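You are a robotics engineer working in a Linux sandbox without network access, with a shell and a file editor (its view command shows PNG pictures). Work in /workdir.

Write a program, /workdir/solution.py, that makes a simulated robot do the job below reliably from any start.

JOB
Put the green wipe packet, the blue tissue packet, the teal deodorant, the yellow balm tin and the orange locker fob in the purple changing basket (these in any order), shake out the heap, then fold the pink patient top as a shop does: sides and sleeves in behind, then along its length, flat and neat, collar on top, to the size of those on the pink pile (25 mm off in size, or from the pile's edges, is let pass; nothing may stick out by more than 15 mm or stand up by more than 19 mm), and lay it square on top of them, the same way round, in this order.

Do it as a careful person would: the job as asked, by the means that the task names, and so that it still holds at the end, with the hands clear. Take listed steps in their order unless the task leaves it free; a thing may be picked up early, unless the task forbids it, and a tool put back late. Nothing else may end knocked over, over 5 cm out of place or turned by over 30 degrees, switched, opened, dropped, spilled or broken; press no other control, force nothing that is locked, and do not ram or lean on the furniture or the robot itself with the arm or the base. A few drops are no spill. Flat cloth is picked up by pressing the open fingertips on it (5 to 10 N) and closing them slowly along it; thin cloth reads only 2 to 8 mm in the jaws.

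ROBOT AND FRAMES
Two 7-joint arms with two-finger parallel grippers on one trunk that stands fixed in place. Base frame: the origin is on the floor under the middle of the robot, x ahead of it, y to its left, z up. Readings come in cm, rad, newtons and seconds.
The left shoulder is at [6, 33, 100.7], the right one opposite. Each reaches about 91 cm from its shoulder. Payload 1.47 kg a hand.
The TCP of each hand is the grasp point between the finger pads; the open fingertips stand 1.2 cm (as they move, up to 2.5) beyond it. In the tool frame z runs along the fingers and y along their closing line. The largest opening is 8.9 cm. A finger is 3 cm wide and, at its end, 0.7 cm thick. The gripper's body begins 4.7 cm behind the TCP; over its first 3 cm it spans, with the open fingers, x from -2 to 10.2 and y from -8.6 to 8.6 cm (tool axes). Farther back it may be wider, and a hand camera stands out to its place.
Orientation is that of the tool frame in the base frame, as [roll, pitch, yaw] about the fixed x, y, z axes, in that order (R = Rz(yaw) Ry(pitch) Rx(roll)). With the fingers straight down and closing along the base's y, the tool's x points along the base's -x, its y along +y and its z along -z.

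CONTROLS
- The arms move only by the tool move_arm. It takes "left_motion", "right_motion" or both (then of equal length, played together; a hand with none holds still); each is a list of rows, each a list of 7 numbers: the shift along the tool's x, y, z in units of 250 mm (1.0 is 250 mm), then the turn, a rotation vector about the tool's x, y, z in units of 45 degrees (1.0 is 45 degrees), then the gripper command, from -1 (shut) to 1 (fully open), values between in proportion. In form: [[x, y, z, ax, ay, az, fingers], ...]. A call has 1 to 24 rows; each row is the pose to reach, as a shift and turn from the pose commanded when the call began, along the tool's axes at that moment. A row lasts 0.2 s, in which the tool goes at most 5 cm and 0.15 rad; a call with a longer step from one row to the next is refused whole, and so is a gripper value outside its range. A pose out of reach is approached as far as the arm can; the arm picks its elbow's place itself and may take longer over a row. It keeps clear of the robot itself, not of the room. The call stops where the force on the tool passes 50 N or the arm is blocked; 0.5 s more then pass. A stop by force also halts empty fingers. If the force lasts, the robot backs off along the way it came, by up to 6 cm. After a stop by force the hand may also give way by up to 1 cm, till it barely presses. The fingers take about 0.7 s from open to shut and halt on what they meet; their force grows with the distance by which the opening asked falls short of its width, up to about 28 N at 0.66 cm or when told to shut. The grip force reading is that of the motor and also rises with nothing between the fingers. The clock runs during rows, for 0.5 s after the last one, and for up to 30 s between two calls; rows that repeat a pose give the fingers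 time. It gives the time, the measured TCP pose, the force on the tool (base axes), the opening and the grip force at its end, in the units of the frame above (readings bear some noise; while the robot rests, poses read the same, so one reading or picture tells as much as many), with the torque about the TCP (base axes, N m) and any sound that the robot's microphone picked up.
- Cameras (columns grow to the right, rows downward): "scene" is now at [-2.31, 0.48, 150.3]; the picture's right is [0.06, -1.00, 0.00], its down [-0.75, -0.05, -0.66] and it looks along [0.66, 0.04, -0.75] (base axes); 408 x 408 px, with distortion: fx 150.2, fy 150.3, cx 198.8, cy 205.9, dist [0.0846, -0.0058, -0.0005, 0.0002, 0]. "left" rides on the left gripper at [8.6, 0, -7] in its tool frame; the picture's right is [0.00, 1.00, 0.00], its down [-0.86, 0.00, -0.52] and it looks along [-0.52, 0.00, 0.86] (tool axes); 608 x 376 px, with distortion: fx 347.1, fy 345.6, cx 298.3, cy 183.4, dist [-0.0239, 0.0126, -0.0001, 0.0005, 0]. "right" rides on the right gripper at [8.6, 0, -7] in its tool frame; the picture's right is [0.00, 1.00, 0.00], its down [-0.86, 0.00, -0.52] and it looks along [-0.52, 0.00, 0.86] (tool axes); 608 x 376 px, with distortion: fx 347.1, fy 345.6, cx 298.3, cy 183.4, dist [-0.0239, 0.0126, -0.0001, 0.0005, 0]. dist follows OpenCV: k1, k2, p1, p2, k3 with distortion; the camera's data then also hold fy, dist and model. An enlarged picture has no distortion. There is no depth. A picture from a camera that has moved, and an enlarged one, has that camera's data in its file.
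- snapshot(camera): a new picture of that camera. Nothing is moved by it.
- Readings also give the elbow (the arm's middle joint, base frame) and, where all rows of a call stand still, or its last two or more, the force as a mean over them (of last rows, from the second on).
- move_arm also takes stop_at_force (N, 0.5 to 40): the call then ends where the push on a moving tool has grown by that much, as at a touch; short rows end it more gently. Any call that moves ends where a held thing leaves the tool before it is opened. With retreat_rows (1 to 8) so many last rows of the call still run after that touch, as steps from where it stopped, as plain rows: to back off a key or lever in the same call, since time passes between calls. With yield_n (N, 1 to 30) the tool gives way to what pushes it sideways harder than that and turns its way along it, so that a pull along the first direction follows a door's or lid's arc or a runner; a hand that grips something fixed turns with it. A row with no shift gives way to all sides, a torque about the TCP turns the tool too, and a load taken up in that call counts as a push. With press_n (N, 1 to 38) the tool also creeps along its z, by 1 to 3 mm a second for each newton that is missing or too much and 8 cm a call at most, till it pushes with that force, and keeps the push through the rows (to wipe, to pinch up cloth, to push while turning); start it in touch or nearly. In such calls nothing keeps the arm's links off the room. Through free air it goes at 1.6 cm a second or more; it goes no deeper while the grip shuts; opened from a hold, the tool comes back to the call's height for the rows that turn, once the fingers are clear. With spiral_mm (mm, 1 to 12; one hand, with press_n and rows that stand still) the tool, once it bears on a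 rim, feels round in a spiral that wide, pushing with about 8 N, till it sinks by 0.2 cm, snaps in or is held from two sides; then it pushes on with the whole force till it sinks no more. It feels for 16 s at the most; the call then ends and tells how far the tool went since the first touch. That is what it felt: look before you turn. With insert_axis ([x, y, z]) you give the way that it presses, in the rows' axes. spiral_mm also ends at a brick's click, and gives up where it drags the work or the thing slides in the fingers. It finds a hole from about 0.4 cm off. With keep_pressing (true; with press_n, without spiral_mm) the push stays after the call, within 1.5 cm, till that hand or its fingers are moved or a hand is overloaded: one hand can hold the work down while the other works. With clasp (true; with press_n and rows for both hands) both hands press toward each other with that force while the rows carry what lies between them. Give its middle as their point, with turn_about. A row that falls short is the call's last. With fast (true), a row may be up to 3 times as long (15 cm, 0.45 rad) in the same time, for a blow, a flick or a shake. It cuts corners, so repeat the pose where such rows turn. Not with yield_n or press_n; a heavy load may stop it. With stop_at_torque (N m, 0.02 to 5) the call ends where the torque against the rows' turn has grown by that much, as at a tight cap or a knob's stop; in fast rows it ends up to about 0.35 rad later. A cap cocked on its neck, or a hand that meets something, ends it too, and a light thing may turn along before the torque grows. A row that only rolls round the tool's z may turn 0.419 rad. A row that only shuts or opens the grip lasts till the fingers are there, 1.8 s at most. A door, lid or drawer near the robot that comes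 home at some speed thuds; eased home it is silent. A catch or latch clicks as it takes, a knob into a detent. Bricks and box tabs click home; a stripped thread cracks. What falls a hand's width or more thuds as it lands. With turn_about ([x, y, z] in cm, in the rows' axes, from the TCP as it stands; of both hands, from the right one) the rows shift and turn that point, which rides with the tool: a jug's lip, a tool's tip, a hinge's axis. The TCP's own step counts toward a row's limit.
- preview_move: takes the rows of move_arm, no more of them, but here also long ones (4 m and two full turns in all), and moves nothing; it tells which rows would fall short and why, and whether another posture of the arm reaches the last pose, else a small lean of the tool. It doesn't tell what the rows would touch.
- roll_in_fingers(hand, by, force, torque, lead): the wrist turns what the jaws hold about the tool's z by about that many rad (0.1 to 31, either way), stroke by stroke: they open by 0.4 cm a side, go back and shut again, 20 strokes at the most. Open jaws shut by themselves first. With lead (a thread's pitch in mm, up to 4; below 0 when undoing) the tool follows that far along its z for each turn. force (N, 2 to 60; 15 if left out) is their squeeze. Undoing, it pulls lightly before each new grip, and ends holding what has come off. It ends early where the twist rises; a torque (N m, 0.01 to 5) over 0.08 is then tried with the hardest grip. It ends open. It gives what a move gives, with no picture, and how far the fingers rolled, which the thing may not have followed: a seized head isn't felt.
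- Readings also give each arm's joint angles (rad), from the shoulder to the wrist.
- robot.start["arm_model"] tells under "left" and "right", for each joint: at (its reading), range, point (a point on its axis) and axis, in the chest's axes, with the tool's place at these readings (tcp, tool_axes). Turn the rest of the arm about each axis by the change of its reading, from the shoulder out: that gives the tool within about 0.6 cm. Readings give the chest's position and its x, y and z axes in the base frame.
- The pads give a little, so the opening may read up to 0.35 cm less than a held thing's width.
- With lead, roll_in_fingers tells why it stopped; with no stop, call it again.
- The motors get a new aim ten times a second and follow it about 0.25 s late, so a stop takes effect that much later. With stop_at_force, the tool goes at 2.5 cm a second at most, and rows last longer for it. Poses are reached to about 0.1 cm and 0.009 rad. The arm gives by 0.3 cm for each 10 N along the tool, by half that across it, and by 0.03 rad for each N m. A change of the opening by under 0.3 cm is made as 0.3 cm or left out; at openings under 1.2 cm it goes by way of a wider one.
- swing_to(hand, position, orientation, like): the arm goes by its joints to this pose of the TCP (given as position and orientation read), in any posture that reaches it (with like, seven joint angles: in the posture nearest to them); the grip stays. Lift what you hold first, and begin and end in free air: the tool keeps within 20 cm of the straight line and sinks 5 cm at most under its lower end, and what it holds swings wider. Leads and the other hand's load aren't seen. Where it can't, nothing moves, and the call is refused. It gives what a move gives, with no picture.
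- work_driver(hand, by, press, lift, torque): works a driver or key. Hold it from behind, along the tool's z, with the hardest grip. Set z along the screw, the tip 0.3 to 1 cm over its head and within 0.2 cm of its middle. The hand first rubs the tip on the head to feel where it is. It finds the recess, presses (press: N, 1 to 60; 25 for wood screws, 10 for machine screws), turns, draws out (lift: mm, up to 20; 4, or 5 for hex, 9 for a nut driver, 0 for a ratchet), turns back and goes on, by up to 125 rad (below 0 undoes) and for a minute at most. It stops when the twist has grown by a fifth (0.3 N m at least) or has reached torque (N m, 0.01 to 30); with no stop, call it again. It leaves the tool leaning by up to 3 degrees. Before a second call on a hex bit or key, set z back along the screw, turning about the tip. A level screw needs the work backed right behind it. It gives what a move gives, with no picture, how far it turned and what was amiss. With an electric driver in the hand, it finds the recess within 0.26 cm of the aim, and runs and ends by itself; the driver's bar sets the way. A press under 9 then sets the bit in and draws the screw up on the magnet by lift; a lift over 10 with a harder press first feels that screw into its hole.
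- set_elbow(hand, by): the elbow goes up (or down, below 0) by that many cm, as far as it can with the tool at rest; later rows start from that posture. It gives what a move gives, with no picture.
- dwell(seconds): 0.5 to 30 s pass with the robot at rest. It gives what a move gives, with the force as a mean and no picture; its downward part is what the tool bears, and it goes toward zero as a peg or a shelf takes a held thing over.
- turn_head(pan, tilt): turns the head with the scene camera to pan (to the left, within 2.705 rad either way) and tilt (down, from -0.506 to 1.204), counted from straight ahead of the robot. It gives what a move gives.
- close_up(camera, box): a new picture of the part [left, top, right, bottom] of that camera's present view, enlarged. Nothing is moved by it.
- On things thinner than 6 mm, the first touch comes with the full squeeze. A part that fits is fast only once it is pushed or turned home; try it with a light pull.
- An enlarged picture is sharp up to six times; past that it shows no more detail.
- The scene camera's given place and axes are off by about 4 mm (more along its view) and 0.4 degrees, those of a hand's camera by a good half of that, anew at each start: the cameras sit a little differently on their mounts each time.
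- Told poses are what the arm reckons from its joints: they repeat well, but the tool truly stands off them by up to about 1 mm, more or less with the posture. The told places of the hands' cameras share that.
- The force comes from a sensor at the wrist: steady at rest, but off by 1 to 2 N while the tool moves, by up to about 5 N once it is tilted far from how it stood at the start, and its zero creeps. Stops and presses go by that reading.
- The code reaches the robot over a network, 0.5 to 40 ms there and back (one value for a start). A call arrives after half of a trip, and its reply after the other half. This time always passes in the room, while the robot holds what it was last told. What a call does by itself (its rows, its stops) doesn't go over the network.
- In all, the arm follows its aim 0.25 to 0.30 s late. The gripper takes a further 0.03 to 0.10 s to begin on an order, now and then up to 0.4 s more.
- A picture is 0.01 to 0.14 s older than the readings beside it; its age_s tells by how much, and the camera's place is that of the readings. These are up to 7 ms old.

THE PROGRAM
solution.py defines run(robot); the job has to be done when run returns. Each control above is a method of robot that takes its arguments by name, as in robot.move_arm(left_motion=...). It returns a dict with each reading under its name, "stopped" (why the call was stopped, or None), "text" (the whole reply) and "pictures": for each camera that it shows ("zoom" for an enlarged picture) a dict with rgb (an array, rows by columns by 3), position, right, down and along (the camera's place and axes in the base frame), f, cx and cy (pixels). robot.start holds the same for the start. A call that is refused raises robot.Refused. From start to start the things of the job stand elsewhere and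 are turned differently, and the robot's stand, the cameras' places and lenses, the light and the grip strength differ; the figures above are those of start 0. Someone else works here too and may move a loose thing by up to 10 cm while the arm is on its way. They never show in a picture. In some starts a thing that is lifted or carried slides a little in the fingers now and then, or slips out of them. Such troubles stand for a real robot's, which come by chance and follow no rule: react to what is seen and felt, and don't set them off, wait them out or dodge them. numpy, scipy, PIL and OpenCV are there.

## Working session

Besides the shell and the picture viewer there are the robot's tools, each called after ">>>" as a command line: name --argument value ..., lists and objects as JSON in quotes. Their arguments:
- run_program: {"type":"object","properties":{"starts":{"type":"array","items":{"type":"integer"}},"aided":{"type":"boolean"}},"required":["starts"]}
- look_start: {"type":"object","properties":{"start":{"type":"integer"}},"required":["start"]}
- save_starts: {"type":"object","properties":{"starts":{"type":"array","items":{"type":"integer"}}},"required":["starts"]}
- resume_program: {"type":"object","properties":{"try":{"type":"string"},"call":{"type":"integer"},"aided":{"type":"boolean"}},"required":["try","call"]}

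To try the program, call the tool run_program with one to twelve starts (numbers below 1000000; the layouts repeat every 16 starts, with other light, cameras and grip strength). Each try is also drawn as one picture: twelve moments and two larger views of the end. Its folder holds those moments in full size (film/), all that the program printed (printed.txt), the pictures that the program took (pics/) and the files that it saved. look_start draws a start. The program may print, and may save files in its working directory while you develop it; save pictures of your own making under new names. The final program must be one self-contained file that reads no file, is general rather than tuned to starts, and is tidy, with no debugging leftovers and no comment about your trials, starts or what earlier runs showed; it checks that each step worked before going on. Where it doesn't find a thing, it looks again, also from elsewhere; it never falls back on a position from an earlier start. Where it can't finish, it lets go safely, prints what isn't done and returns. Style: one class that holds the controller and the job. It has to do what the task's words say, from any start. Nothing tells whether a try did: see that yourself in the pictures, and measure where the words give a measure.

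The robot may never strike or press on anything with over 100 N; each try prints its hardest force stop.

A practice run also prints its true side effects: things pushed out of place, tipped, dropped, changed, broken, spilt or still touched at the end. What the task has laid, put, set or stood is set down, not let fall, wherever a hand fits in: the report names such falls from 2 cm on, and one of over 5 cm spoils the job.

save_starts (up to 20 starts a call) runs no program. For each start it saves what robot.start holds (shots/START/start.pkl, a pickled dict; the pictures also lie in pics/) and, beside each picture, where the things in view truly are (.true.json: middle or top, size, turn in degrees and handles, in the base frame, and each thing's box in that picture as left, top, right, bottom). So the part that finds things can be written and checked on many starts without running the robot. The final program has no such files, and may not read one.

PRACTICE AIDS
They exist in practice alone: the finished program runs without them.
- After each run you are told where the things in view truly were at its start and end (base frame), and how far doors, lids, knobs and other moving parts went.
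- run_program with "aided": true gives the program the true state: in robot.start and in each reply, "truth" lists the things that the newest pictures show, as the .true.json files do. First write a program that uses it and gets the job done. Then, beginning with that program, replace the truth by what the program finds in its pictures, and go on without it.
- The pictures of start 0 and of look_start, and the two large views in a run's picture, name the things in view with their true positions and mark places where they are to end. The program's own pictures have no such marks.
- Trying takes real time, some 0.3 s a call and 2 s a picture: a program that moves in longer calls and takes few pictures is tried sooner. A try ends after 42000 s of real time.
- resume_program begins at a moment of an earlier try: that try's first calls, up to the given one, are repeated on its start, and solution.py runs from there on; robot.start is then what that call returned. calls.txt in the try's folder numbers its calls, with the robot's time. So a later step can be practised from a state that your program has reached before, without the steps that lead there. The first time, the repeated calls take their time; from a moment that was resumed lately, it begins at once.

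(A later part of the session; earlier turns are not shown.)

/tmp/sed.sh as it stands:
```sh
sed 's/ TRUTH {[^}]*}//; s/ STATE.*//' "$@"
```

View /tmp/t.png

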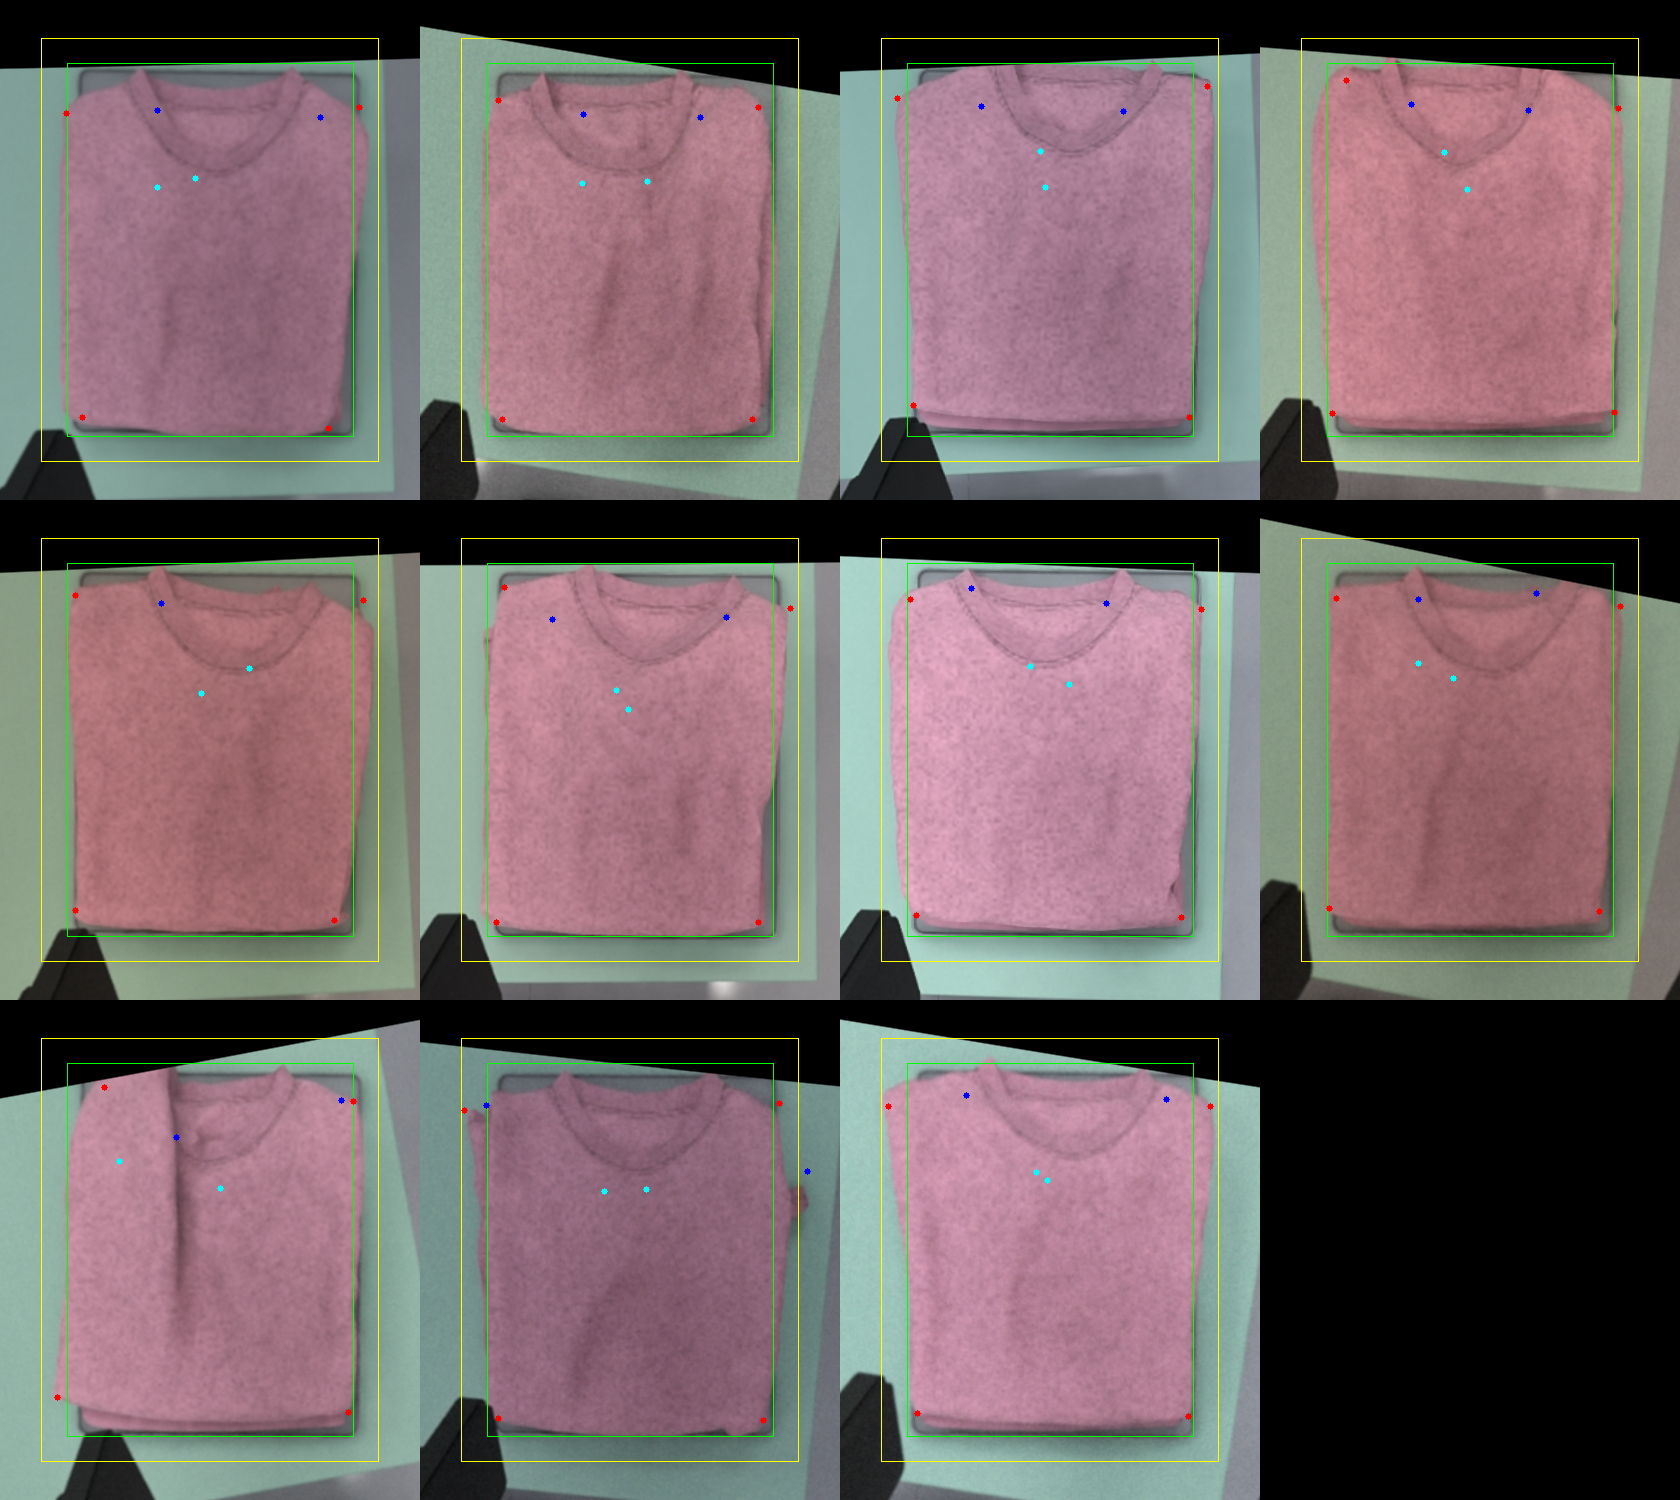

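```bash
cd /workdir; sh /tmp/sed.sh runs/029_start516/log.txt | sed -n 1,175p | sed 's/ j \[[^]]*\]//g' | cut -c1-230 | sed -n 28,110p
```

```text
#21 39s move_arm t 31.3 late 0.9 | l [58.5 22.  79.5] F [-0.2 -0.3  0.2] o 2.96 
#22 42s move_arm t 32.6 late -1.2 | l [59.7 30.5 87.5] F [-0.3 -0.5  0.2] o 2.48 stopped in row 4 (left hand): the held thing left the tool; the commanded pose is now the measured one
#23 43s snapshot
basket check 0.0 10.6875
#24 45s move_arm t 34.4 late 0.1 | l [ 62.5  52.2 100. ] F [0.2 0.  0. ] o 2.48 
#25 45s snapshot
locate [67.2 53.8] (array([67.2, 53.9]), np.float64(-0.04684706377543746), np.float64(0.32239417302419654), 0)
#26 47s move_arm t 36.0 late 0.3 | l [63.5 59.9 87.5] F [-0.1  0.3  0. ] o 2.48 
#27 48s move_arm t 37.0 late 0.3 | l [63.5 59.9 87.5] F [-0.2  0.   0.2] o 3.87 
#28 49s move_arm t 37.8 late 0.1 | l [63.5 59.9 89. ] F [ 0.   0.2 -0.2] o 3.87 
#29 51s move_arm t 40.0 late 0.1 | l [ 60.   24.8 101. ] F [-0.3  0.1 -0.5] o 8.88 
#30 52s snapshot
locate (65, 24) None
#31 53s move_arm t 41.6 late 0.3 | l [ 53.1  41.2 101. ] F [ 0.  -0.6 -0.1] o 8.88 
#32 54s snapshot
locate (58, 42) (array([58.1, 21.6]), np.float64(0.7853987159377791), np.float64(0.664276330994026), 0)
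#33 56s move_arm t 44.1 late 1.0 | l [58.1 21.6 91. ] F [0.  0.1 0. ] o 8.88 
#34 57s snapshot
pick teal deodorant (array([58.1, 21.6]), np.float64(0.7853987159377791), np.float64(0.664276330994026), 0) (array([58.5, 21.3]), np.float64(0.08726337911324733), np.float64(0.49824356266047864), 0)
#35 58s move_arm t 45.3 late 0.3 | l [58.5 21.3 84.6] F [-0.4  0.1  0.2] o 4.72 
#36 59s snapshot
pick teal deodorant (array([58.5, 21.3]), np.float64(0.08726337911324733), np.float64(0.49824356266047864), 0) (array([58. , 21.3]), np.float64(-0.08726649618299653), np.float64(0.25654086542359317), 0)
#37 62s move_arm t 48.8 late 2.6 | l [58.5 21.3 79.5] F [-0.1  0.   0.1] o 4.72 
#38 65s move_arm t 50.4 late 0.9 | l [58.5 21.3 79.5] F [0.1 0.3 0.2] o 2.96 
#39 68s move_arm t 51.8 late -1.3 | l [59.7 29.9 87.5] F [0.3 0.  0. ] o 2.48 stopped in row 5 (left hand): the held thing left the tool; the commanded pose is now the measured one
#40 68s snapshot
basket check 0.0 12.25
#41 70s move_arm t 53.6 late 0.1 | l [ 62.5  52.3 100. ] F [ 0.2  0.  -0.4] o 2.48 
#42 71s snapshot
locate [67.2 53.9] (array([67.2, 53.9]), np.float64(-0.0452919325982275), np.float64(0.2935342865591475), 0)
#43 72s move_arm t 55.2 late 0.3 | l [63.4 59.9 87.4] F [-0.3  0.3 -0.5] o 2.48 
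#44 73s move_arm t 56.2 late 0.3 | l [63.5 59.9 87.5] F [-0.1 -0.2  0.1] o 3.87 
#45 74s move_arm t 57.0 late 0.1 | l [63.5 59.9 88.9] F [-0.1  0.4 -0.4] o 3.87 
#46 76s move_arm t 59.2 late 0.1 | l [ 60.1  24.8 100.9] F [0.1 0.4 0.1] o 8.88 
#47 77s snapshot
locate (65, 24) None
#48 79s move_arm t 60.8 late 0.3 | l [ 53.   41.2 101. ] F [-0.1  0.3 -0.3] o 8.88 
#49 79s snapshot
locate (58, 42) (array([58.1, 21.7]), np.float64(0.7853982079625288), np.float64(0.6617236443875858), 0)
#50 82s move_arm t 63.4 late 1.1 | l [58.  21.8 91. ] F [-0.3  0.   0. ] o 8.88 
#51 83s snapshot
pick teal deodorant (array([58.1, 21.7]), np.float64(0.7853982079625288), np.float64(0.6617236443875858), 0) (array([58.5, 21.5]), np.float64(-1.3860545911015265e-07), np.float64(0.5136904608531692), 0)
#52 85s move_arm t 65.9 late 1.6 | l [58.6 21.5 84.5] F [-0.2  0.2 -0.1] o 4.68 
#53 86s snapshot
pick teal deodorant (array([58.5, 21.5]), np.float64(-1.3860545911015265e-07), np.float64(0.5136904608531692), 0) (array([58.1, 21.4]), np.float64(-1.4684525811770044e-05), np.float64(0.27072157689146475), 0)
#54 89s move_arm t 68.7 late 1.9 | l [58.5 21.5 79.4] F [-0.2  0.   0.1] o 4.68 
#55 92s move_arm t 70.3 late 0.9 | l [58.5 21.4 79.4] F [-0.2 -0.1  0.1] o 2.96 
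#56 97s move_arm t 73.1 late 0.1 | l [63.5 59.9 87.5] F [ 0.1  0.2 -0.1] o 2.96 
#57 98s snapshot
basket check 0.0 0.0
#58 99s move_arm t 74.2 late 0.4 | l [63.5 59.9 84.5] F [-0.3  0.4 -0.3] o 2.96 
#59 105s move_arm t 77.2 late 2.1 | l [63.5 59.9 79.4] F [0.  0.4 0.5] o 2.96 stopped in row 2 (left hand): the force on the tool changed by as much as was asked; the commanded pose now lies on the row's line, as far along as the 
#60 106s move_arm t 78.2 late 0.3 | l [63.5 59.9 79.4] F [-0.1  0.4  0.2] o 3.87 
#61 107s move_arm t 79.3 late 0.2 | l [63.5 59.9 89. ] F [-0.3  0.3  0.3] o 3.87 
#62 109s move_arm t 81.6 late 0.2 | l [ 60.   24.8 101.1] F [-0.1  0.1  0.1] o 8.88 
#63 110s snapshot
locate (65, 24) (array([60.2, 36.2]), np.float64(-0.14776419917375527), np.float64(0.29283784600701485), 0)
#64 112s move_arm t 83.9 late 1.0 | l [60.2 36.2 88.8] F [ 0.2  0.1 -0.2] o 8.88 
#65 113s snapshot
pick green wipe packet (array([60.2, 36.2]), np.float64(-0.14776419917375527), np.float64(0.29283784600701485), 0) (array([60.3, 36.3]), np.float64(-0.14897153532257223), np.float64(0.08327826948634375), 0)
#66 115s move_arm t 85.8 late 1.0 | l [60.2 36.3 82.2] F [-0.1 -0.1  0.3] o 5.88 
#67 116s snapshot
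pick green wipe packet (array([60.3, 36.3]), np.float64(-0.14897153532257223), np.float64(0.08327826948634375), 0) (array([60.4, 36.4]), np.float64(-0.14866724568863265), np.float64(0.1422863358844915), 0)
#68 118s move_arm t 88.5 late 1.8 | l [60.2 36.3 77.2] F [-0.2 -0.1 -0.1] o 5.88 
#69 120s move_arm t 90.1 late 0.9 | l [60.2 36.3 77.2] F [-0.1  0.   0.2] o 4.24 
#70 124s move_arm t 92.2 late 0.4 | l [69.9 49.4 85.1] F [ 0.   0.6 -0.2] o 3.64 stopped in row 6 (left hand): the held thing left the tool; the commanded pose is now the measured one
#71 125s snapshot
basket check 0.3125 0.0
#72 126s move_arm t 93.2 late 0.3 | l [70.  49.4 85.1] F [ 0.   0.2 -0.2] o 5.12 
#73 128s move_arm t 94.8 late 0.9 | l [69.8 49.4 88.9] F [ 0.   0.3 -0.2] o 5.12 
#74 130s move_arm t 96.9 late 0.2 | l [ 59.9  24.7 100.9] F [0. 0. 0.] o 8.88 
#75 131s snapshot
locate (65, 24) (array([69.7, 47.3]), np.float64(0.08726631438063936), np.float64(1.3488812798454766), 0)
#76 134s move_arm t 99.5 late 1.1 | l [ 64.8  46.1 101. ] F [-0.2  0.2  0.1] o 8.88 
#77 135s snapshot
locate [69.7 47.3] (array([69.7, 48.1]), np.float64(-0.08726678141042887), np.float64(0.5192404346017939), 1)
#78 138s move_arm t 102.0 late 1.0 | l [ 60.   24.8 101. ] F [-0.2  0.1 -0.1] o 8.88 
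#79 139s snapshot
locate (65, 24) (array([59.1, 28.8]), np.float64(-0.145963138694154), np.float64(0.038290841428074124), 0)
#80 140s move_arm t 103.3 late 0.2 | l [59.1 28.9 88.7] F [-0.2 -0.2  0.4] o 8.88 
#81 141s snapshot
pick blue tissue packet (array([59.1, 28.8]), np.float64(-0.145963138694154), np.float64(0.038290841428074124), 0) (array([59.2, 28.9]), np.float64(-0.14163423006228104), np.float64(0.04845543191728192), 0)
#82 142s move_arm t 104.4 late 0.2 | l [59.2 28.9 82.1] F [-0.4 -0.2 -0.1] o 6.2 
```

```bash
cd /workdir; for d in runs/02[679]_start*; do sh /tmp/sed.sh $d/log.txt | grep -n -E 'left the tool' | sed 's/ j \[[^]]*\]//g; s/the commanded.*//' | cut -c1-200 | sed "s|^|$(basename $d) |"; done; for s in 517 520; do echo; sh /tmp/sed.sh runs/029_start$s/log.txt | grep -B9 'not in the fingers' | sed 's/ j \[[^]]*\]//g' | cut -c1-230; done
```

```text
026_start302 301:#203 7715s move_arm t 378.6 late -1.6 | l [ 62.5  54.2 136.1] F [-0.8  1.6 -4.2] o 0.31 | r [ 62.8 -12.3 136. ] F [-1.5 -0.4 -0.3] o 0.0 stopped in row 5 (right hand): the held thing left the tool
027_start410 51:#38 68s move_arm t 56.1 late -0.1 | l [65.9 52.3 85. ] F [-0.5  0.  -0.2] o 3.63 stopped in row 5 (left hand): the held thing left the tool; 
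027_start415 422:#287 10378s move_arm t 530.5 late 0.1 | r [ 57.1 -36.8  85.4] F [0.1 0.2 0.2] o 1.97 stopped in row 2 (right hand): the held thing left the tool; 
027_start415 425:#290 10440s move_arm t 535.9 late 0.2 | r [ 55.6 -12.6  85.4] F [-0.3  0.2  0.9] o 1.97 stopped in row 2 (right hand): the held thing left the tool; 
029_start516 29:#22 42s move_arm t 32.6 late -1.2 | l [59.7 30.5 87.5] F [-0.3 -0.5  0.2] o 2.48 stopped in row 4 (left hand): the held thing left the tool; 
029_start516 52:#39 68s move_arm t 51.8 late -1.3 | l [59.7 29.9 87.5] F [0.3 0.  0. ] o 2.48 stopped in row 5 (left hand): the held thing left the tool; 
029_start516 93:#70 124s move_arm t 92.2 late 0.4 | l [69.9 49.4 85.1] F [ 0.   0.6 -0.2] o 3.64 stopped in row 6 (left hand): the held thing left the tool; 
029_start517 392:#249 14542s move_arm t 452.1 late -1.4 | r [ 63.   12.  143.2] F [-0.1  0.9  1.1] o 0.0 stopped in row 4 (right hand): the held thing left the tool; 
029_start520 224:#156 7044s move_arm t 257.2 late -1.1 | l [ 62.   31.5 140. ] F [ 0.3  0.4 -1.8] o 0.57 | r [ 62.3  -9.2 139.8] F [-1.5 -0.3  0.5] o 0.0 stopped in row 4 (right hand): the held thing left the tool
029_start525 44:#34 69s move_arm t 45.8 late -0.2 | l [61.5 39.9 85. ] F [ 0.2 -0.2 -0.3] o 3.71 stopped in row 5 (left hand): the held thing left the tool; 

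#244 14332s move_arm t 444.3 late 0.1 | l [ 61.8  39.7 141.5] F [-0.7 -0.4 -3.6] o 0.6 | r [ 62.3 -11.7 141.5] F [0.1 1.7 0.5] o 0.56 
#245 14334s close_up
outline ('left', 'right') 51.1 [ 0  0  0  0  0  0  0 32 40 46 48 50 52 54 56 57 58 60 58 50 38 36 30 24 24  0  0  0  0  0  0]
hold - 51.1 0.54 41.5 59.5
== hang after call 245 t 444.3
#246 14386s move_arm t 446.6 late 0.2 | l [ 73.8  34.  107.5] F [-0.5  0.6 -1.8] o 0.6 | r [ 70.1   4.1 117.5] F [-0.6  0.1  0.3] o 0.56 
#247 14419s move_arm t 447.9 late 0.6 | l [ 73.7  34.  107.4] F [-0.3  0.6 -1.4] o 8.88 
#248 14485s move_arm t 450.4 late 0.2 | l [ 41.6  58.  107.7] F [-0.1  0.  -0.6] o 8.88 | r [ 63.2  12.2 148.3] F [-0.2  0.3 -1.3] o 0.52 
#249 14542s move_arm t 452.1 late -1.4 | r [ 63.   12.  143.2] F [-0.1  0.9  1.1] o 0.0 stopped in row 4 (right hand): the held thing left the tool; the commanded pose is now the measured one
Mishap: the top is not in the fingers.

pinch {'left': ([72.4, 33.3, 74.0], 0.61), 'right': ([74.0, -7.0, 74.0], 0.57)}
== hold_up after call 151 t 247.5
#152 6843s move_arm t 251.9 late 0.9 | l [ 62.1  29.3 141.3] F [-0.5  0.  -0.8] o 0.57 | r [ 62.2  -7.  141.2] F [-1.2  0.  -0.1] o 0.57 
#153 6896s move_arm t 253.4 late 0.8 | l [ 62.1  30.7 141.4] F [-0.6  0.1 -1. ] o 0.57 | r [ 62.2  -8.3 141.2] F [-1.1  0.4 -0.3] o 0.57 
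stretch 38.1 0.2
#154 6933s move_arm t 254.4 late 0.3 | l [ 62.1  32.  141.4] F [-0.1 -2.3 -1.5] o 0.61 | r [ 62.2  -9.6 141.2] F [-1.   2.4 -0.4] o 0.57 
stretch 40.9 2.3
#155 6959s move_arm t 255.2 late 0.1 | l [ 62.1  31.5 141.4] F [-0.3 -1.1 -1.5] o 0.57 | r [ 62.3  -9.1 141.3] F [-1.1  1.4  0. ] o 0.57 
#156 7044s move_arm t 257.2 late -1.1 | l [ 62.   31.5 140. ] F [ 0.3  0.4 -1.8] o 0.57 | r [ 62.3  -9.2 139.8] F [-1.5 -0.3  0.5] o 0.0 stopped in row 4 (right hand): the held thing left the tool; the commanded pose is now the me
Mishap: the top is not in the fingers.
```

```bash
cd /workdir; sh /tmp/sed.sh runs/029_start525/log.txt | grep -A42 'does not lie square' | sed 's/ j \[[^]]*\]//g' | cut -c1-200; cat dev/pv.py
```

```text
Mishap: the top does not lie square on the pile.
== take_heap after call 227 t 413.6
#228 12463s move_arm t 417.6 late 1.3 | l [ 41.9  58.  108. ] F [ 0.9 -0.3 -0.5] o 8.87 | r [ 42.  -51.9 108.1] F [-0.4  0.  -0.1] o 8.84 
#229 12464s close_up
#230 12464s close_up
tip left [68.6 72.2] [66.2 76.7]
#231 12468s move_arm t 420.6 late 0.3 | l [68.2 76.3 77.5] F [ 0.4  0.  -0.6] o 6.0 
#232 12473s move_arm t 424.4 late 1.5 | l [68.3 76.3 75.2] F [ 0.6 -0.2 -0.5] o 0.0 
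#233 12475s move_arm t 425.3 late 0.2 | l [68.2 76.2 76.7] F [ 0.6  0.  -0.4] o 0.0 
pinch {'left': ([67.6, 75.9, 74.0], 0.0)}
#234 12479s move_arm t 428.6 late 0.6 | l [ 52.   47.6 104. ] F [ 0.1 -0.5  0. ] o 6.0 
#235 12480s close_up
tip left [68.6 72.2] [66.2 76.4]
#236 12482s move_arm t 431.3 late 0.2 | l [68.9 75.7 77.6] F [ 1.  -0.2 -0.8] o 6.0 
#237 12486s move_arm t 434.0 late 0.4 | l [68.8 75.7 75.9] F [ 0.6 -0.1 -0.4] o 0.0 
#238 12488s move_arm t 434.9 late 0.2 | l [68.9 75.6 77.4] F [ 0.5 -0.2 -0.4] o 0.0 
pinch {'left': ([68.2, 75.2, 74.0], 0.0)}
#239 12491s move_arm t 438.3 late 0.7 | l [ 52.1  47.6 104. ] F [ 0.1 -0.3  0.3] o 6.0 
#240 12492s close_up
tip left [68.6 72.2] [66.2 76.7]
#241 12495s move_arm t 441.7 late 0.9 | l [69.7 75.  77.6] F [ 0.6 -0.3 -0.6] o 6.0 
#242 12499s move_arm t 444.4 late 0.4 | l [69.8 75.  76.2] F [ 0.8 -0.3 -0.6] o 0.0 
#243 12500s move_arm t 445.2 late 0.1 | l [69.7 74.9 77.5] F [ 0.5 -0.2 -1.1] o 0.0 
pinch {'left': ([69.1, 74.6, 74.0], 0.0)}
#244 12504s move_arm t 449.1 late 1.2 | l [ 52.2  47.6 103.9] F [ 0.4 -0.1 -0.3] o 6.0 
Mishap: the top could not be pinched.
== take_heap after call 244 t 449.1
#245 12509s move_arm t 452.3 late 1.3 | l [ 42.2  57.9 108. ] F [ 0.9 -0.1 -0.8] o 8.87 | r [ 41.9 -52.  108. ] F [0.1 0.1 0.3] o 8.87 
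#246 12509s close_up
#247 12510s close_up
tip left [68.5 72.1] [66.5 77.1]
#248 12514s move_arm t 455.9 late 0.9 | l [68.5 76.7 77.6] F [ 0.5 -0.2 -0.9] o 5.97 
#249 12518s move_arm t 459.7 late 1.5 | l [68.5 76.7 75. ] F [ 0.7  0.  -0.3] o 0.0 
#250 12519s move_arm t 460.4 late -0.0 | l [68.4 76.6 76.5] F [ 0.8 -0.3 -1.5] o 0.0 
pinch {'left': ([67.9, 76.2, 74.0], 0.0)}
#251 12524s move_arm t 464.4 late 1.3 | l [ 51.9  47.7 103.9] F [ 0.4  0.1 -0.5] o 6.0 
#252 12525s close_up
tip left [68.5 72.1] [66.2 76.6]
#253 12528s move_arm t 467.8 late 0.9 | l [68.8 75.6 77.4] F [ 0.9 -0.1 -0.6] o 6.0 
#254 12533s move_arm t 471.5 late 1.4 | l [68.8 75.6 75.1] F [ 0.7 -0.3 -0.6] o 0.0 
#255 12535s move_arm t 472.5 late 0.3 | l [68.8 75.6 76.6] F [ 0.4 -0.3 -0.3] o 0.0 
pinch {'left': ([68.2, 75.3, 74.0], 0.0)}
#256 12540s move_arm t 476.4 late 1.2 | l [ 51.9  47.7 103.9] F [ 0.4 -0.1 -0.4] o 6.0 
import sys; sys.path.insert(0,'/workdir/dev')
from idx import *
items=[]
for a in sys.argv[1:]:
    run='/workdir/runs/%s_start%s'%tuple(a.split(':')); idx=index(run)
    k=[i for i,d in enumerate(idx) if d['line'].startswith('== take_crease')][-1]
    S=ast.literal_eval(idx[k]['line'].split('STATE ')[1]); c,an=np.array(S['pile'][0]),S['pile'][1]; R=np.array([[np.cos(an),-np.sin(an)],[np.sin(an),np.cos(an)]])
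    loc=lambda q:np.r_[(np.array(q[:2])-c)@R,q[2]-78.3].round(1).tolist()
    print(a); n=0
    for d in idx[k:]:
        if d['line'].startswith('== views'): break
        if 'file' in d: items.append((d['file'],a+' #%d'%d['n'])); n+=1
        if 'truth' in d: T=d['truth']; print('   #',d['n'],'neck',loc(T['neck']),'H',[loc(q) for q in T['own_corners'][:2]],'top',round(T['top_z']-78.3,1))
        if 'l' in d and 'r' in d: print('   #',d['n'],re.search(r'late \S+',d['line'])[0],loc(d['l']),loc(d['r']),d['lo'],d['ro'],re.findall(r'j \[(.*?)\]',d['line']))
montage(items,'/tmp/m.png',4,400)
```

```bash
cd /workdir/dev; python3 pv.py 029:524 029:525 029:519 029:526 | cut -c1-190; ls ../runs/029_start525/pics | tail -42 | head -8
```

```text
029:524
   # 191 neck [-18.0, 59.4, -4.1] H [[-8.1, -0.2, 0.2], [-0.9, -4.5, 0.7]] top 3.0
   # 192 neck [-18.0, 59.4, -4.1] H [[-8.1, -0.2, 0.2], [-0.9, -4.4, 0.7]] top 3.0
   # 192 late 0.9 [-20.6, 24.6, -1.2] [-3.8, 27.9, -0.8] 7.52 7.52 [' 0.2  0.7  0.4  1.9 -1.5  0.6  1.8', ' 0.4  1.2  0.1  0.8 -0.2  0.9  0.5']
   # 193 neck [-17.3, 56.8, -4.1] H [[-8.4, 0.8, 0.2], [-0.5, -1.5, 0.7]] top 2.8
   # 193 late 7.4 [-20.6, 24.9, -0.7] [-3.9, 28.0, -1.1] 0.86 0.79 [' 0.2  0.7  0.4  1.9 -1.5  0.6  1.8', ' 0.4  1.2  0.1  0.8 -0.2  0.9  0.6']
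   # 194 neck [-17.4, 56.5, -4.1] H [[-8.4, 0.8, 0.2], [-0.5, -1.5, 0.7]] top 2.8
   # 194 late 0.9 [-20.7, 24.6, 0.5] [-4.0, 27.8, -0.4] 0.79 0.72 [' 0.2  0.6  0.5  1.9 -1.5  0.6  1.8', ' 0.4  1.2  0.1  0.8 -0.2  0.9  0.6']
   # 195 neck [-21.4, 42.9, 1.4] H [[-25.1, 40.5, 4.9], [-13.8, 38.2, 1.0]] top 35.8
   # 195 late 0.4 [-29.6, 45.8, 35.4] [-14.1, 37.6, 35.0] 0.68 0.68 [' 0.2 -0.4 -0.1  2.2  0.3  0.8 -0.6', ' 0.6  0.6  0.   0.9 -0.1  1.   1.3']
   # 196 neck [-21.4, 42.9, 1.4] H [[-25.1, 40.5, 4.9], [-13.9, 38.2, 1.0]] top 35.8
   # 197 neck [-13.2, 1.0, 7.8] H [[-16.3, 2.8, 11.1], [-14.3, -9.3, 7.4]] top 42.0
   # 197 late 0.1 [-15.1, 9.1, 41.5] [-14.7, -8.4, 41.7] 0.65 0.68 [' 0.6  0.6  0.2  0.9  0.3  1.  -1.3', ' 0.4  0.  -0.3  1.5 -0.4  1.4  1.9']
   # 198 neck [-13.0, 0.9, 7.8] H [[-15.9, 2.9, 11.1], [-14.4, -9.2, 7.3]] top 42.0
   # 199 neck [19.0, -0.0, -2.3] H [[14.6, 2.5, 1.0], [16.6, -12.9, -0.4]] top 17.6
   # 199 late 0.4 [-3.3, 8.7, 17.1] [-2.7, -8.4, 17.2] 0.65 0.68 [' 0.5  1.1  0.2  0.8  0.4  0.5 -1.7', ' 0.4  0.4 -0.4  1.7 -0.2  0.8  2. ']
   # 200 neck [19.0, -0.0, -2.3] H [[14.6, 2.5, 1.0], [16.6, -12.9, -0.4]] top 17.7
   # 201 neck [16.5, 0.9, 0.2] H [[11.0, 3.3, 1.8], [15.0, -13.2, 0.9]] top 4.7
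   # 201 late 0.2 [-15.4, 9.0, 4.2] [-15.5, -8.4, 4.0] 0.68 0.72 [' 0.4  0.9  0.4  1.5  0.5  0.3 -1.8', ' 0.5  0.3 -0.5  2.3 -0.6  0.4  2.3']
   # 202 neck [16.5, 0.9, 0.2] H [[11.0, 3.3, 1.8], [15.0, -13.2, 0.9]] top 4.7
   # 203 neck [16.5, 0.9, 0.3] H [[11.1, 3.3, 1.8], [15.0, -13.2, 0.9]] top 4.6
   # 203 late 1.1 [-16.7, 11.2, 8.9] [-16.8, -7.4, 9.6] 2.95 2.99 [' 0.3  0.7  0.4  1.6  0.5  0.4 -1.7', ' 0.6  0.1 -0.5  2.3 -0.6  0.6  2.3']
   # 204 neck [16.5, 0.9, 0.3] H [[11.1, 3.3, 1.8], [15.0, -13.2, 0.9]] top 4.6
   # 204 late 0.9 [-36.5, 72.8, 25.3] [-21.8, -5.6, 25.2] 5.98 6.01 ['-0.3 -0.1 -0.1  2.  -0.   1.1  0. ', ' 0.8 -0.3 -0.7  2.1 -0.2  1.1  0.2']
   # 205 neck [16.5, 0.9, 0.3] H [[11.1, 3.3, 1.8], [15.0, -13.2, 0.9]] top 4.6
   # 206 neck [16.6, 1.0, 0.2] H [[11.3, 3.3, 1.9], [15.0, -13.2, 0.8]] top 4.6
   # 207 neck [16.6, 0.9, 0.2] H [[11.3, 3.3, 1.9], [14.9, -13.2, 0.9]] top 4.6
   # 208 neck [16.6, 0.9, 0.2] H [[11.3, 3.3, 1.9], [15.0, -13.2, 0.9]] top 4.6
   # 209 neck [16.6, 0.9, 0.2] H [[11.3, 3.3, 1.9], [15.0, -13.2, 0.9]] top 4.6
   # 210 neck [16.6, 0.9, 0.2] H [[11.3, 3.3, 1.9], [15.0, -13.2, 0.9]] top 4.6
   # 211 neck [16.6, 0.9, 0.2] H [[11.3, 3.3, 1.9], [15.0, -13.2, 0.9]] top 4.6
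029:525
   # 202 neck [-5.0, 56.2, -4.0] H [[-18.5, -6.8, -2.6], [-6.4, -0.5, 1.3]] top 4.7
   # 203 neck [-4.8, 56.1, -4.0] H [[-18.6, -6.9, -2.5], [-5.9, 0.4, 1.3]] top 5.2
   # 203 late 1.0 [-16.3, 23.6, -1.3] [-0.6, 21.5, -0.9] 7.48 7.45 [' 0.5  0.7  0.3  1.8 -1.4  0.6  1.8', ' 0.3  0.9  0.1  1.3 -0.2  0.7  0.5']
   # 204 neck [-4.9, 53.0, -4.1] H [[-19.2, -4.2, -2.4], [-5.4, 2.9, 1.2]] top 5.4
   # 204 late 3.4 [-16.2, 23.4, -1.0] [-0.6, 21.7, -1.0] 0.72 0.84 [' 0.5  0.7  0.3  1.8 -1.4  0.6  1.8', ' 0.3  0.9  0.1  1.3 -0.2  0.7  0.5']
   # 205 neck [-4.9, 53.0, -4.1] H [[-19.2, -4.2, -2.4], [-5.4, 2.9, 1.2]] top 5.4
   # 205 late -0.0 [-16.3, 23.6, -0.2] [-0.8, 21.5, -0.3] 0.67 0.84 [' 0.5  0.7  0.3  1.8 -1.3  0.6  1.8', ' 0.3  0.9  0.1  1.3 -0.2  0.7  0.5']
   # 206 neck [-8.9, 41.2, 1.7] H [[-21.1, 47.4, 2.4], [-4.5, 31.8, 4.9]] top 36.3
   # 206 late 0.9 [-18.7, 45.7, 35.0] [-6.9, 34.5, 35.4] 0.67 0.81 [' 0.5 -0.4 -0.1  2.2  0.2  0.7 -0.3', ' 0.6  0.6  0.   0.9 -0.1  1.4  1.2']
   # 207 neck [-8.8, 41.2, 1.7] H [[-21.1, 47.5, 2.4], [-4.5, 31.8, 4.9]] top 36.3
   # 208 neck [-10.2, -1.5, 8.2] H [[-13.0, 10.9, 8.4], [-14.2, -10.7, 10.7]] top 42.6
   # 208 late 0.9 [-14.8, 8.5, 41.1] [-14.6, -7.9, 41.7] 0.67 0.81 [' 0.7  0.6  0.1  0.9  0.   0.9 -0.8', ' 0.2  0.  -0.3  1.5 -0.2  1.3  1.5']
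   # 209 neck [19.2, -1.6, -0.3] H [[16.5, 14.1, 1.0], [8.6, -17.7, -2.9]] top 18.4
   # 209 late 0.2 [-3.1, 8.4, 16.8] [-2.6, -7.8, 17.5] 0.64 0.81 [' 0.6  1.   0.2  0.9  0.1  0.5 -1.1', ' 0.2  0.4 -0.3  1.6 -0.1  0.7  1.5']
   # 210 neck [19.2, -1.6, -0.3] H [[16.6, 14.1, 1.0], [8.6, -17.6, -2.8]] top 18.3
   # 211 neck [16.3, -0.8, 0.2] H [[14.4, 14.1, 1.7], [8.8, -17.2, -1.5]] top 5.2
   # 211 late 0.1 [-15.4, 8.6, 4.0] [-15.5, -7.9, 4.3] 0.72 0.81 [' 0.6  0.9  0.3  1.5  0.2  0.1 -1. ', ' 0.3  0.3 -0.4  2.3 -0.2  0.2  1.7']
   # 212 neck [16.3, -0.8, 0.2] H [[14.4, 14.2, 1.7], [8.8, -17.1, -1.5]] top 5.2
   # 213 neck [16.3, -0.8, 0.2] H [[14.5, 14.2, 1.5], [8.7, -17.2, -1.7]] top 4.6
   # 213 late 2.2 [-16.6, 11.0, 8.4] [-17.0, -6.9, 9.8] 2.99 2.99 [' 0.6  0.7  0.3  1.7  0.2  0.1 -1. ', ' 0.3  0.1 -0.4  2.3 -0.3  0.4  1.7']
   # 214 neck [16.3, -0.8, 0.2] H [[14.5, 14.2, 1.5], [8.7, -17.2, -1.7]] top 4.6
   # 214 late 0.9 [-14.5, 79.0, 25.1] [-22.5, -0.7, 25.2] 6.0 6.0 [' 0.  -0.1 -0.3  2.  -0.1  1.1  0. ', ' 0.5 -0.2 -0.5  2.1 -0.1  1.1  0.1']
   # 215 neck [16.3, -0.8, 0.2] H [[14.5, 14.2, 1.5], [8.7, -17.2, -1.7]] top 4.6
   # 216 neck [16.3, -0.8, 0.2] H [[14.5, 14.2, 1.5], [8.7, -17.2, -1.7]] top 4.6
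   # 217 neck [16.3, -0.8, 0.2] H [[14.5, 14.3, 1.2], [8.7, -17.2, -1.8]] top 4.6
   # 218 neck [16.3, -0.8, 0.2] H [[14.5, 14.3, 1.2], [7.8, -17.9, -1.7]] top 4.6
   # 219 neck [16.3, -0.8, 0.2] H [[14.5, 14.3, 1.2], [7.8, -17.8, -2.2]] top 3.4
   # 220 neck [16.3, -0.8, 0.2] H [[14.5, 14.3, 1.2], [7.8, -17.8, -2.2]] top 3.4
   # 221 neck [16.3, -0.8, 0.2] H [[14.5, 14.3, 1.2], [7.8, -17.8, -2.2]] top 3.4
   # 222 neck [16.3, -0.8, 0.2] H [[14.5, 14.3, 1.2], [7.8, -17.8, -2.2]] top 3.4
029:519
   # 389 neck [-12.8, 58.9, -3.7] H [[-6.7, -3.2, 0.2], [-3.8, -7.7, 0.2]] top 2.2
   # 390 neck [-12.8, 58.9, -3.7] H [[-6.7, -3.1, 0.2], [-3.8, -7.4, 0.2]] top 2.2
   # 390 late 0.2 [-17.9, 24.5, -1.3] [-3.6, 25.6, -1.6] 7.47 7.44 [' 0.4  0.7  0.3  1.8 -1.4  0.6  1.9', ' 0.4  1.   0.1  1.2 -0.2  0.8  0.5']
   # 391 neck [-12.0, 55.7, -3.9] H [[-7.5, -1.1, 0.2], [-3.7, -4.7, 0.2]] top 2.2
   # 391 late 2.8 [-17.6, 24.6, -1.1] [-3.4, 25.7, -1.2] 0.78 0.67 [' 0.4  0.7  0.3  1.8 -1.4  0.6  1.9', ' 0.4  1.   0.1  1.2 -0.2  0.8  0.5']
   # 392 neck [-12.0, 55.7, -3.9] H [[-7.5, -1.1, 0.2], [-3.7, -4.7, 0.2]] top 2.2
   # 392 late 0.1 [-17.8, 24.5, -0.3] [-3.7, 25.6, -0.3] 0.78 0.67 [' 0.4  0.7  0.4  1.8 -1.4  0.6  1.8', ' 0.4  1.   0.1  1.2 -0.2  0.8  0.5']
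   # 393 neck [-13.7, 43.2, 1.8] H [[-20.5, 43.7, 3.0], [-10.0, 38.0, 0.5]] top 35.7
   # 393 late 0.0 [-23.9, 46.4, 35.2] [-11.7, 37.7, 35.4] 0.7 0.63 [' 0.3 -0.4 -0.1  2.2  0.3  0.8 -0.5', ' 0.6  0.6  0.   0.9 -0.1  1.3  1.3']
   # 394 neck [-13.9, 42.8, 1.8] H [[-20.5, 43.7, 3.0], [-10.0, 37.8, 0.5]] top 35.7
   # 395 neck [-11.5, -2.0, 8.2] H [[-14.0, 3.8, 9.3], [-14.6, -9.4, 6.8]] top 42.1
   # 395 late 0.2 [-15.2, 7.9, 41.2] [-15.1, -7.0, 41.8] 0.7 0.63 [' 0.7  0.6  0.2  0.9  0.1  0.9 -1.1', ' 0.3 -0.  -0.3  1.5 -0.3  1.3  1.7']
   # 396 neck [19.2, -2.8, -0.3] H [[16.1, 4.9, 0.5], [15.8, -15.2, -1.2]] top 17.9
   # 396 late 0.2 [-3.4, 7.7, 16.9] [-3.1, -7.0, 17.6] 0.67 0.63 [' 0.6  1.1  0.2  0.9  0.2  0.5 -1.3', ' 0.2  0.4 -0.3  1.7 -0.2  0.7  1.8']
   # 397 neck [19.2, -2.8, -0.3] H [[16.1, 4.9, 0.5], [15.8, -15.2, -1.2]] top 17.9
   # 398 neck [16.6, -2.0, 0.2] H [[14.5, 4.9, 0.6], [15.0, -15.4, -0.5]] top 4.7
   # 398 late 0.1 [-15.5, 7.8, 3.8] [-15.7, -7.0, 4.2] 0.7 0.63 [' 0.5  0.9  0.4  1.5  0.3  0.2 -1.4', ' 0.3  0.3 -0.4  2.3 -0.5  0.3  2.1']
   # 399 neck [16.6, -2.0, 0.2] H [[14.5, 4.9, 0.6], [15.0, -15.4, -0.6]] top 4.7
   # 400 neck [16.6, -2.0, 0.2] H [[14.6, 4.9, 0.6], [15.0, -15.4, -0.7]] top 4.2
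   # 400 late 0.5 [-16.6, 10.3, 8.7] [-17.0, -6.2, 9.9] 3.0 3.03 [' 0.4  0.7  0.4  1.6  0.3  0.2 -1.4', ' 0.4  0.1 -0.4  2.3 -0.5  0.4  2.1']
   # 401 neck [16.6, -2.0, 0.2] H [[14.6, 4.9, 0.6], [15.0, -15.4, -0.7]] top 4.2
   # 401 late -0.0 [-26.2, 76.6, 25.2] [-22.0, -3.4, 25.3] 5.99 6.03 ['-0.2 -0.1 -0.1  2.  -0.   1.1  0. ', ' 0.6 -0.2 -0.6  2.1 -0.2  1.1  0.1']
   # 402 neck [16.6, -2.0, 0.2] H [[14.6, 4.9, 0.6], [15.0, -15.4, -0.7]] top 4.2
   # 403 neck [16.6, -2.0, 0.2] H [[14.6, 4.9, 0.6], [15.0, -15.4, -0.7]] top 4.0
   # 404 neck [16.6, -2.0, 0.2] H [[14.6, 4.9, 0.6], [15.0, -15.4, -0.7]] top 4.1
   # 405 neck [16.5, -2.0, 0.2] H [[14.6, 4.9, 0.6], [15.0, -15.3, -1.0]] top 3.3
   # 406 neck [16.5, -2.0, 0.2] H [[14.6, 4.9, 0.6], [15.0, -15.3, -1.0]] top 3.3
   # 407 neck [16.5, -2.0, 0.2] H [[14.6, 4.9, 0.6], [15.0, -15.3, -1.0]] top 3.3
   # 408 neck [16.5, -2.0, 0.2] H [[14.6, 4.9, 0.6], [15.0, -15.3, -1.0]] top 3.3
029:526
   # 220 neck [-1.0, 59.0, -4.0] H [[-10.1, -2.6, 0.2], [-6.6, -7.7, 0.3]] top 2.8
   # 221 neck [-1.0, 59.0, -4.0] H [[-10.1, -2.5, 0.2], [-6.3, -7.2, 0.3]] top 2.8
   # 221 late 0.3 [-14.1, 26.9, -0.9] [1.0, 24.4, -1.7] 7.52 7.48 ['-0.1  0.6  0.7  2.1 -1.7  0.6  1.9', ' 0.5  1.2  0.1  0.7 -0.3  1.   0.7']
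   # 222 neck [-1.1, 56.3, -4.1] H [[-10.6, -1.1, 0.2], [-5.3, -4.5, 0.3]] top 2.8
   # 222 late 6.6 [-14.0, 26.9, -1.1] [1.2, 24.5, -1.1] 0.84 0.72 ['-0.1  0.6  0.6  2.1 -1.8  0.6  1.9', ' 0.5  1.2  0.1  0.7 -0.3  1.   0.7']
   # 223 neck [-1.0, 56.2, -4.1] H [[-10.6, -1.1, 0.2], [-5.3, -4.5, 0.3]] top 2.8
   # 223 late 0.2 [-14.1, 27.0, 0.0] [1.0, 24.4, -0.3] 0.76 0.68 ['-0.1  0.6  0.7  2.1 -1.7  0.5  1.9', ' 0.5  1.2  0.1  0.7 -0.2  1.   0.7']
   # 224 neck [-6.4, 45.2, 1.5] H [[-14.6, 48.3, 2.0], [-4.4, 39.3, 1.1]] top 35.6
   # 224 late 0.2 [-15.2, 49.7, 35.4] [-4.8, 37.7, 35.0] 0.72 0.68 [' 0.3 -0.4 -0.3  2.2  0.3  0.9 -0.7', ' 0.8  0.7 -0.   0.9 -0.2  1.   1.5']
   # 225 neck [-6.5, 45.0, 1.5] H [[-14.6, 48.2, 2.0], [-4.4, 39.2, 1.1]] top 35.6
   # 226 neck [-10.7, -0.7, 7.8] H [[-14.1, 7.0, 8.0], [-13.3, -7.0, 7.5]] top 41.9
   # 226 late 0.1 [-14.4, 8.4, 41.5] [-14.7, -7.4, 41.7] 0.72 0.64 [' 0.6  0.3  0.1  1.2  0.2  0.9 -1. ', ' 0.5  0.1 -0.3  1.4 -0.3  1.3  1.7']
   # 227 neck [19.8, -2.1, -3.3] H [[18.8, 8.1, -1.5], [18.6, -11.6, -1.3]] top 16.9
   # 227 late 1.0 [-2.5, 8.5, 16.4] [-2.9, -7.4, 16.7] 0.72 0.64 [' 0.5  0.7  0.1  1.3  0.4  0.5 -1.3', ' 0.4  0.5 -0.3  1.6 -0.2  0.8  1.7']
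   # 228 neck [19.8, -2.1, -3.3] H [[18.8, 8.1, -1.5], [18.6, -11.6, -1.3]] top 16.9
   # 229 neck [16.8, -1.5, 0.2] H [[15.5, 8.3, 0.8], [15.2, -11.4, 0.8]] top 4.3
   # 229 late 0.3 [-15.4, 8.5, 3.9] [-15.7, -7.5, 4.2] 0.72 0.68 [' 0.4  0.7  0.4  1.8  0.6 -0.  -1.5', ' 0.5  0.3 -0.4  2.2 -0.5  0.3  2. ']
   # 230 neck [16.8, -1.5, 0.2] H [[15.5, 8.3, 0.8], [15.2, -11.4, 0.8]] top 4.3
   # 231 neck [16.8, -1.5, 0.2] H [[15.5, 8.3, 0.8], [15.2, -11.4, 0.7]] top 3.8
   # 231 late 1.2 [-16.5, 10.8, 8.9] [-17.0, -6.4, 9.8] 3.04 2.96 [' 0.4  0.5  0.4  1.9  0.6  0.  -1.5', ' 0.6  0.2 -0.4  2.2 -0.5  0.5  2. ']
   # 232 neck [16.8, -1.5, 0.2] H [[15.5, 8.3, 0.8], [15.2, -11.4, 0.7]] top 3.8
   # 232 late 0.1 [-10.3, 79.6, 25.5] [-23.0, 0.6, 25.3] 6.04 5.96 ['-0.2  0.  -0.3  1.8  0.   1.1 -0. ', ' 0.8 -0.2 -0.5  2.  -0.1  1.1  0.1']
   # 233 neck [16.8, -1.5, 0.2] H [[15.5, 8.3, 0.8], [15.2, -11.4, 0.7]] top 3.8
   # 234 neck [16.8, -1.5, 0.2] H [[15.5, 8.3, 0.8], [15.2, -11.4, 0.7]] top 3.8
   # 235 neck [16.9, -1.5, 0.2] H [[15.4, 8.4, 0.6], [15.2, -11.4, 0.7]] top 3.5
   # 236 neck [16.8, -1.6, 0.2] H [[15.4, 8.4, 0.6], [15.0, -11.7, 0.7]] top 3.5
   # 237 neck [16.8, -1.6, 0.2] H [[15.5, 8.4, 0.6], [15.0, -11.6, 0.7]] top 3.5
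   # 238 neck [16.8, -1.6, 0.2] H [[15.5, 8.4, 0.6], [15.0, -11.6, 0.7]] top 3.5
   # 239 neck [16.8, -1.6, 0.2] H [[15.5, 8.4, 0.6], [15.0, -11.6, 0.7]] top 3.5
   # 240 neck [16.8, -1.6, 0.2] H [[15.5, 8.4, 0.6], [15.0, -11.6, 0.7]] top 3.5
336_zoom.json
336_zoom.png
343_zoom.json
343_zoom.png
344_zoom.json
344_zoom.png
349_zoom.json
349_zoom.png
```

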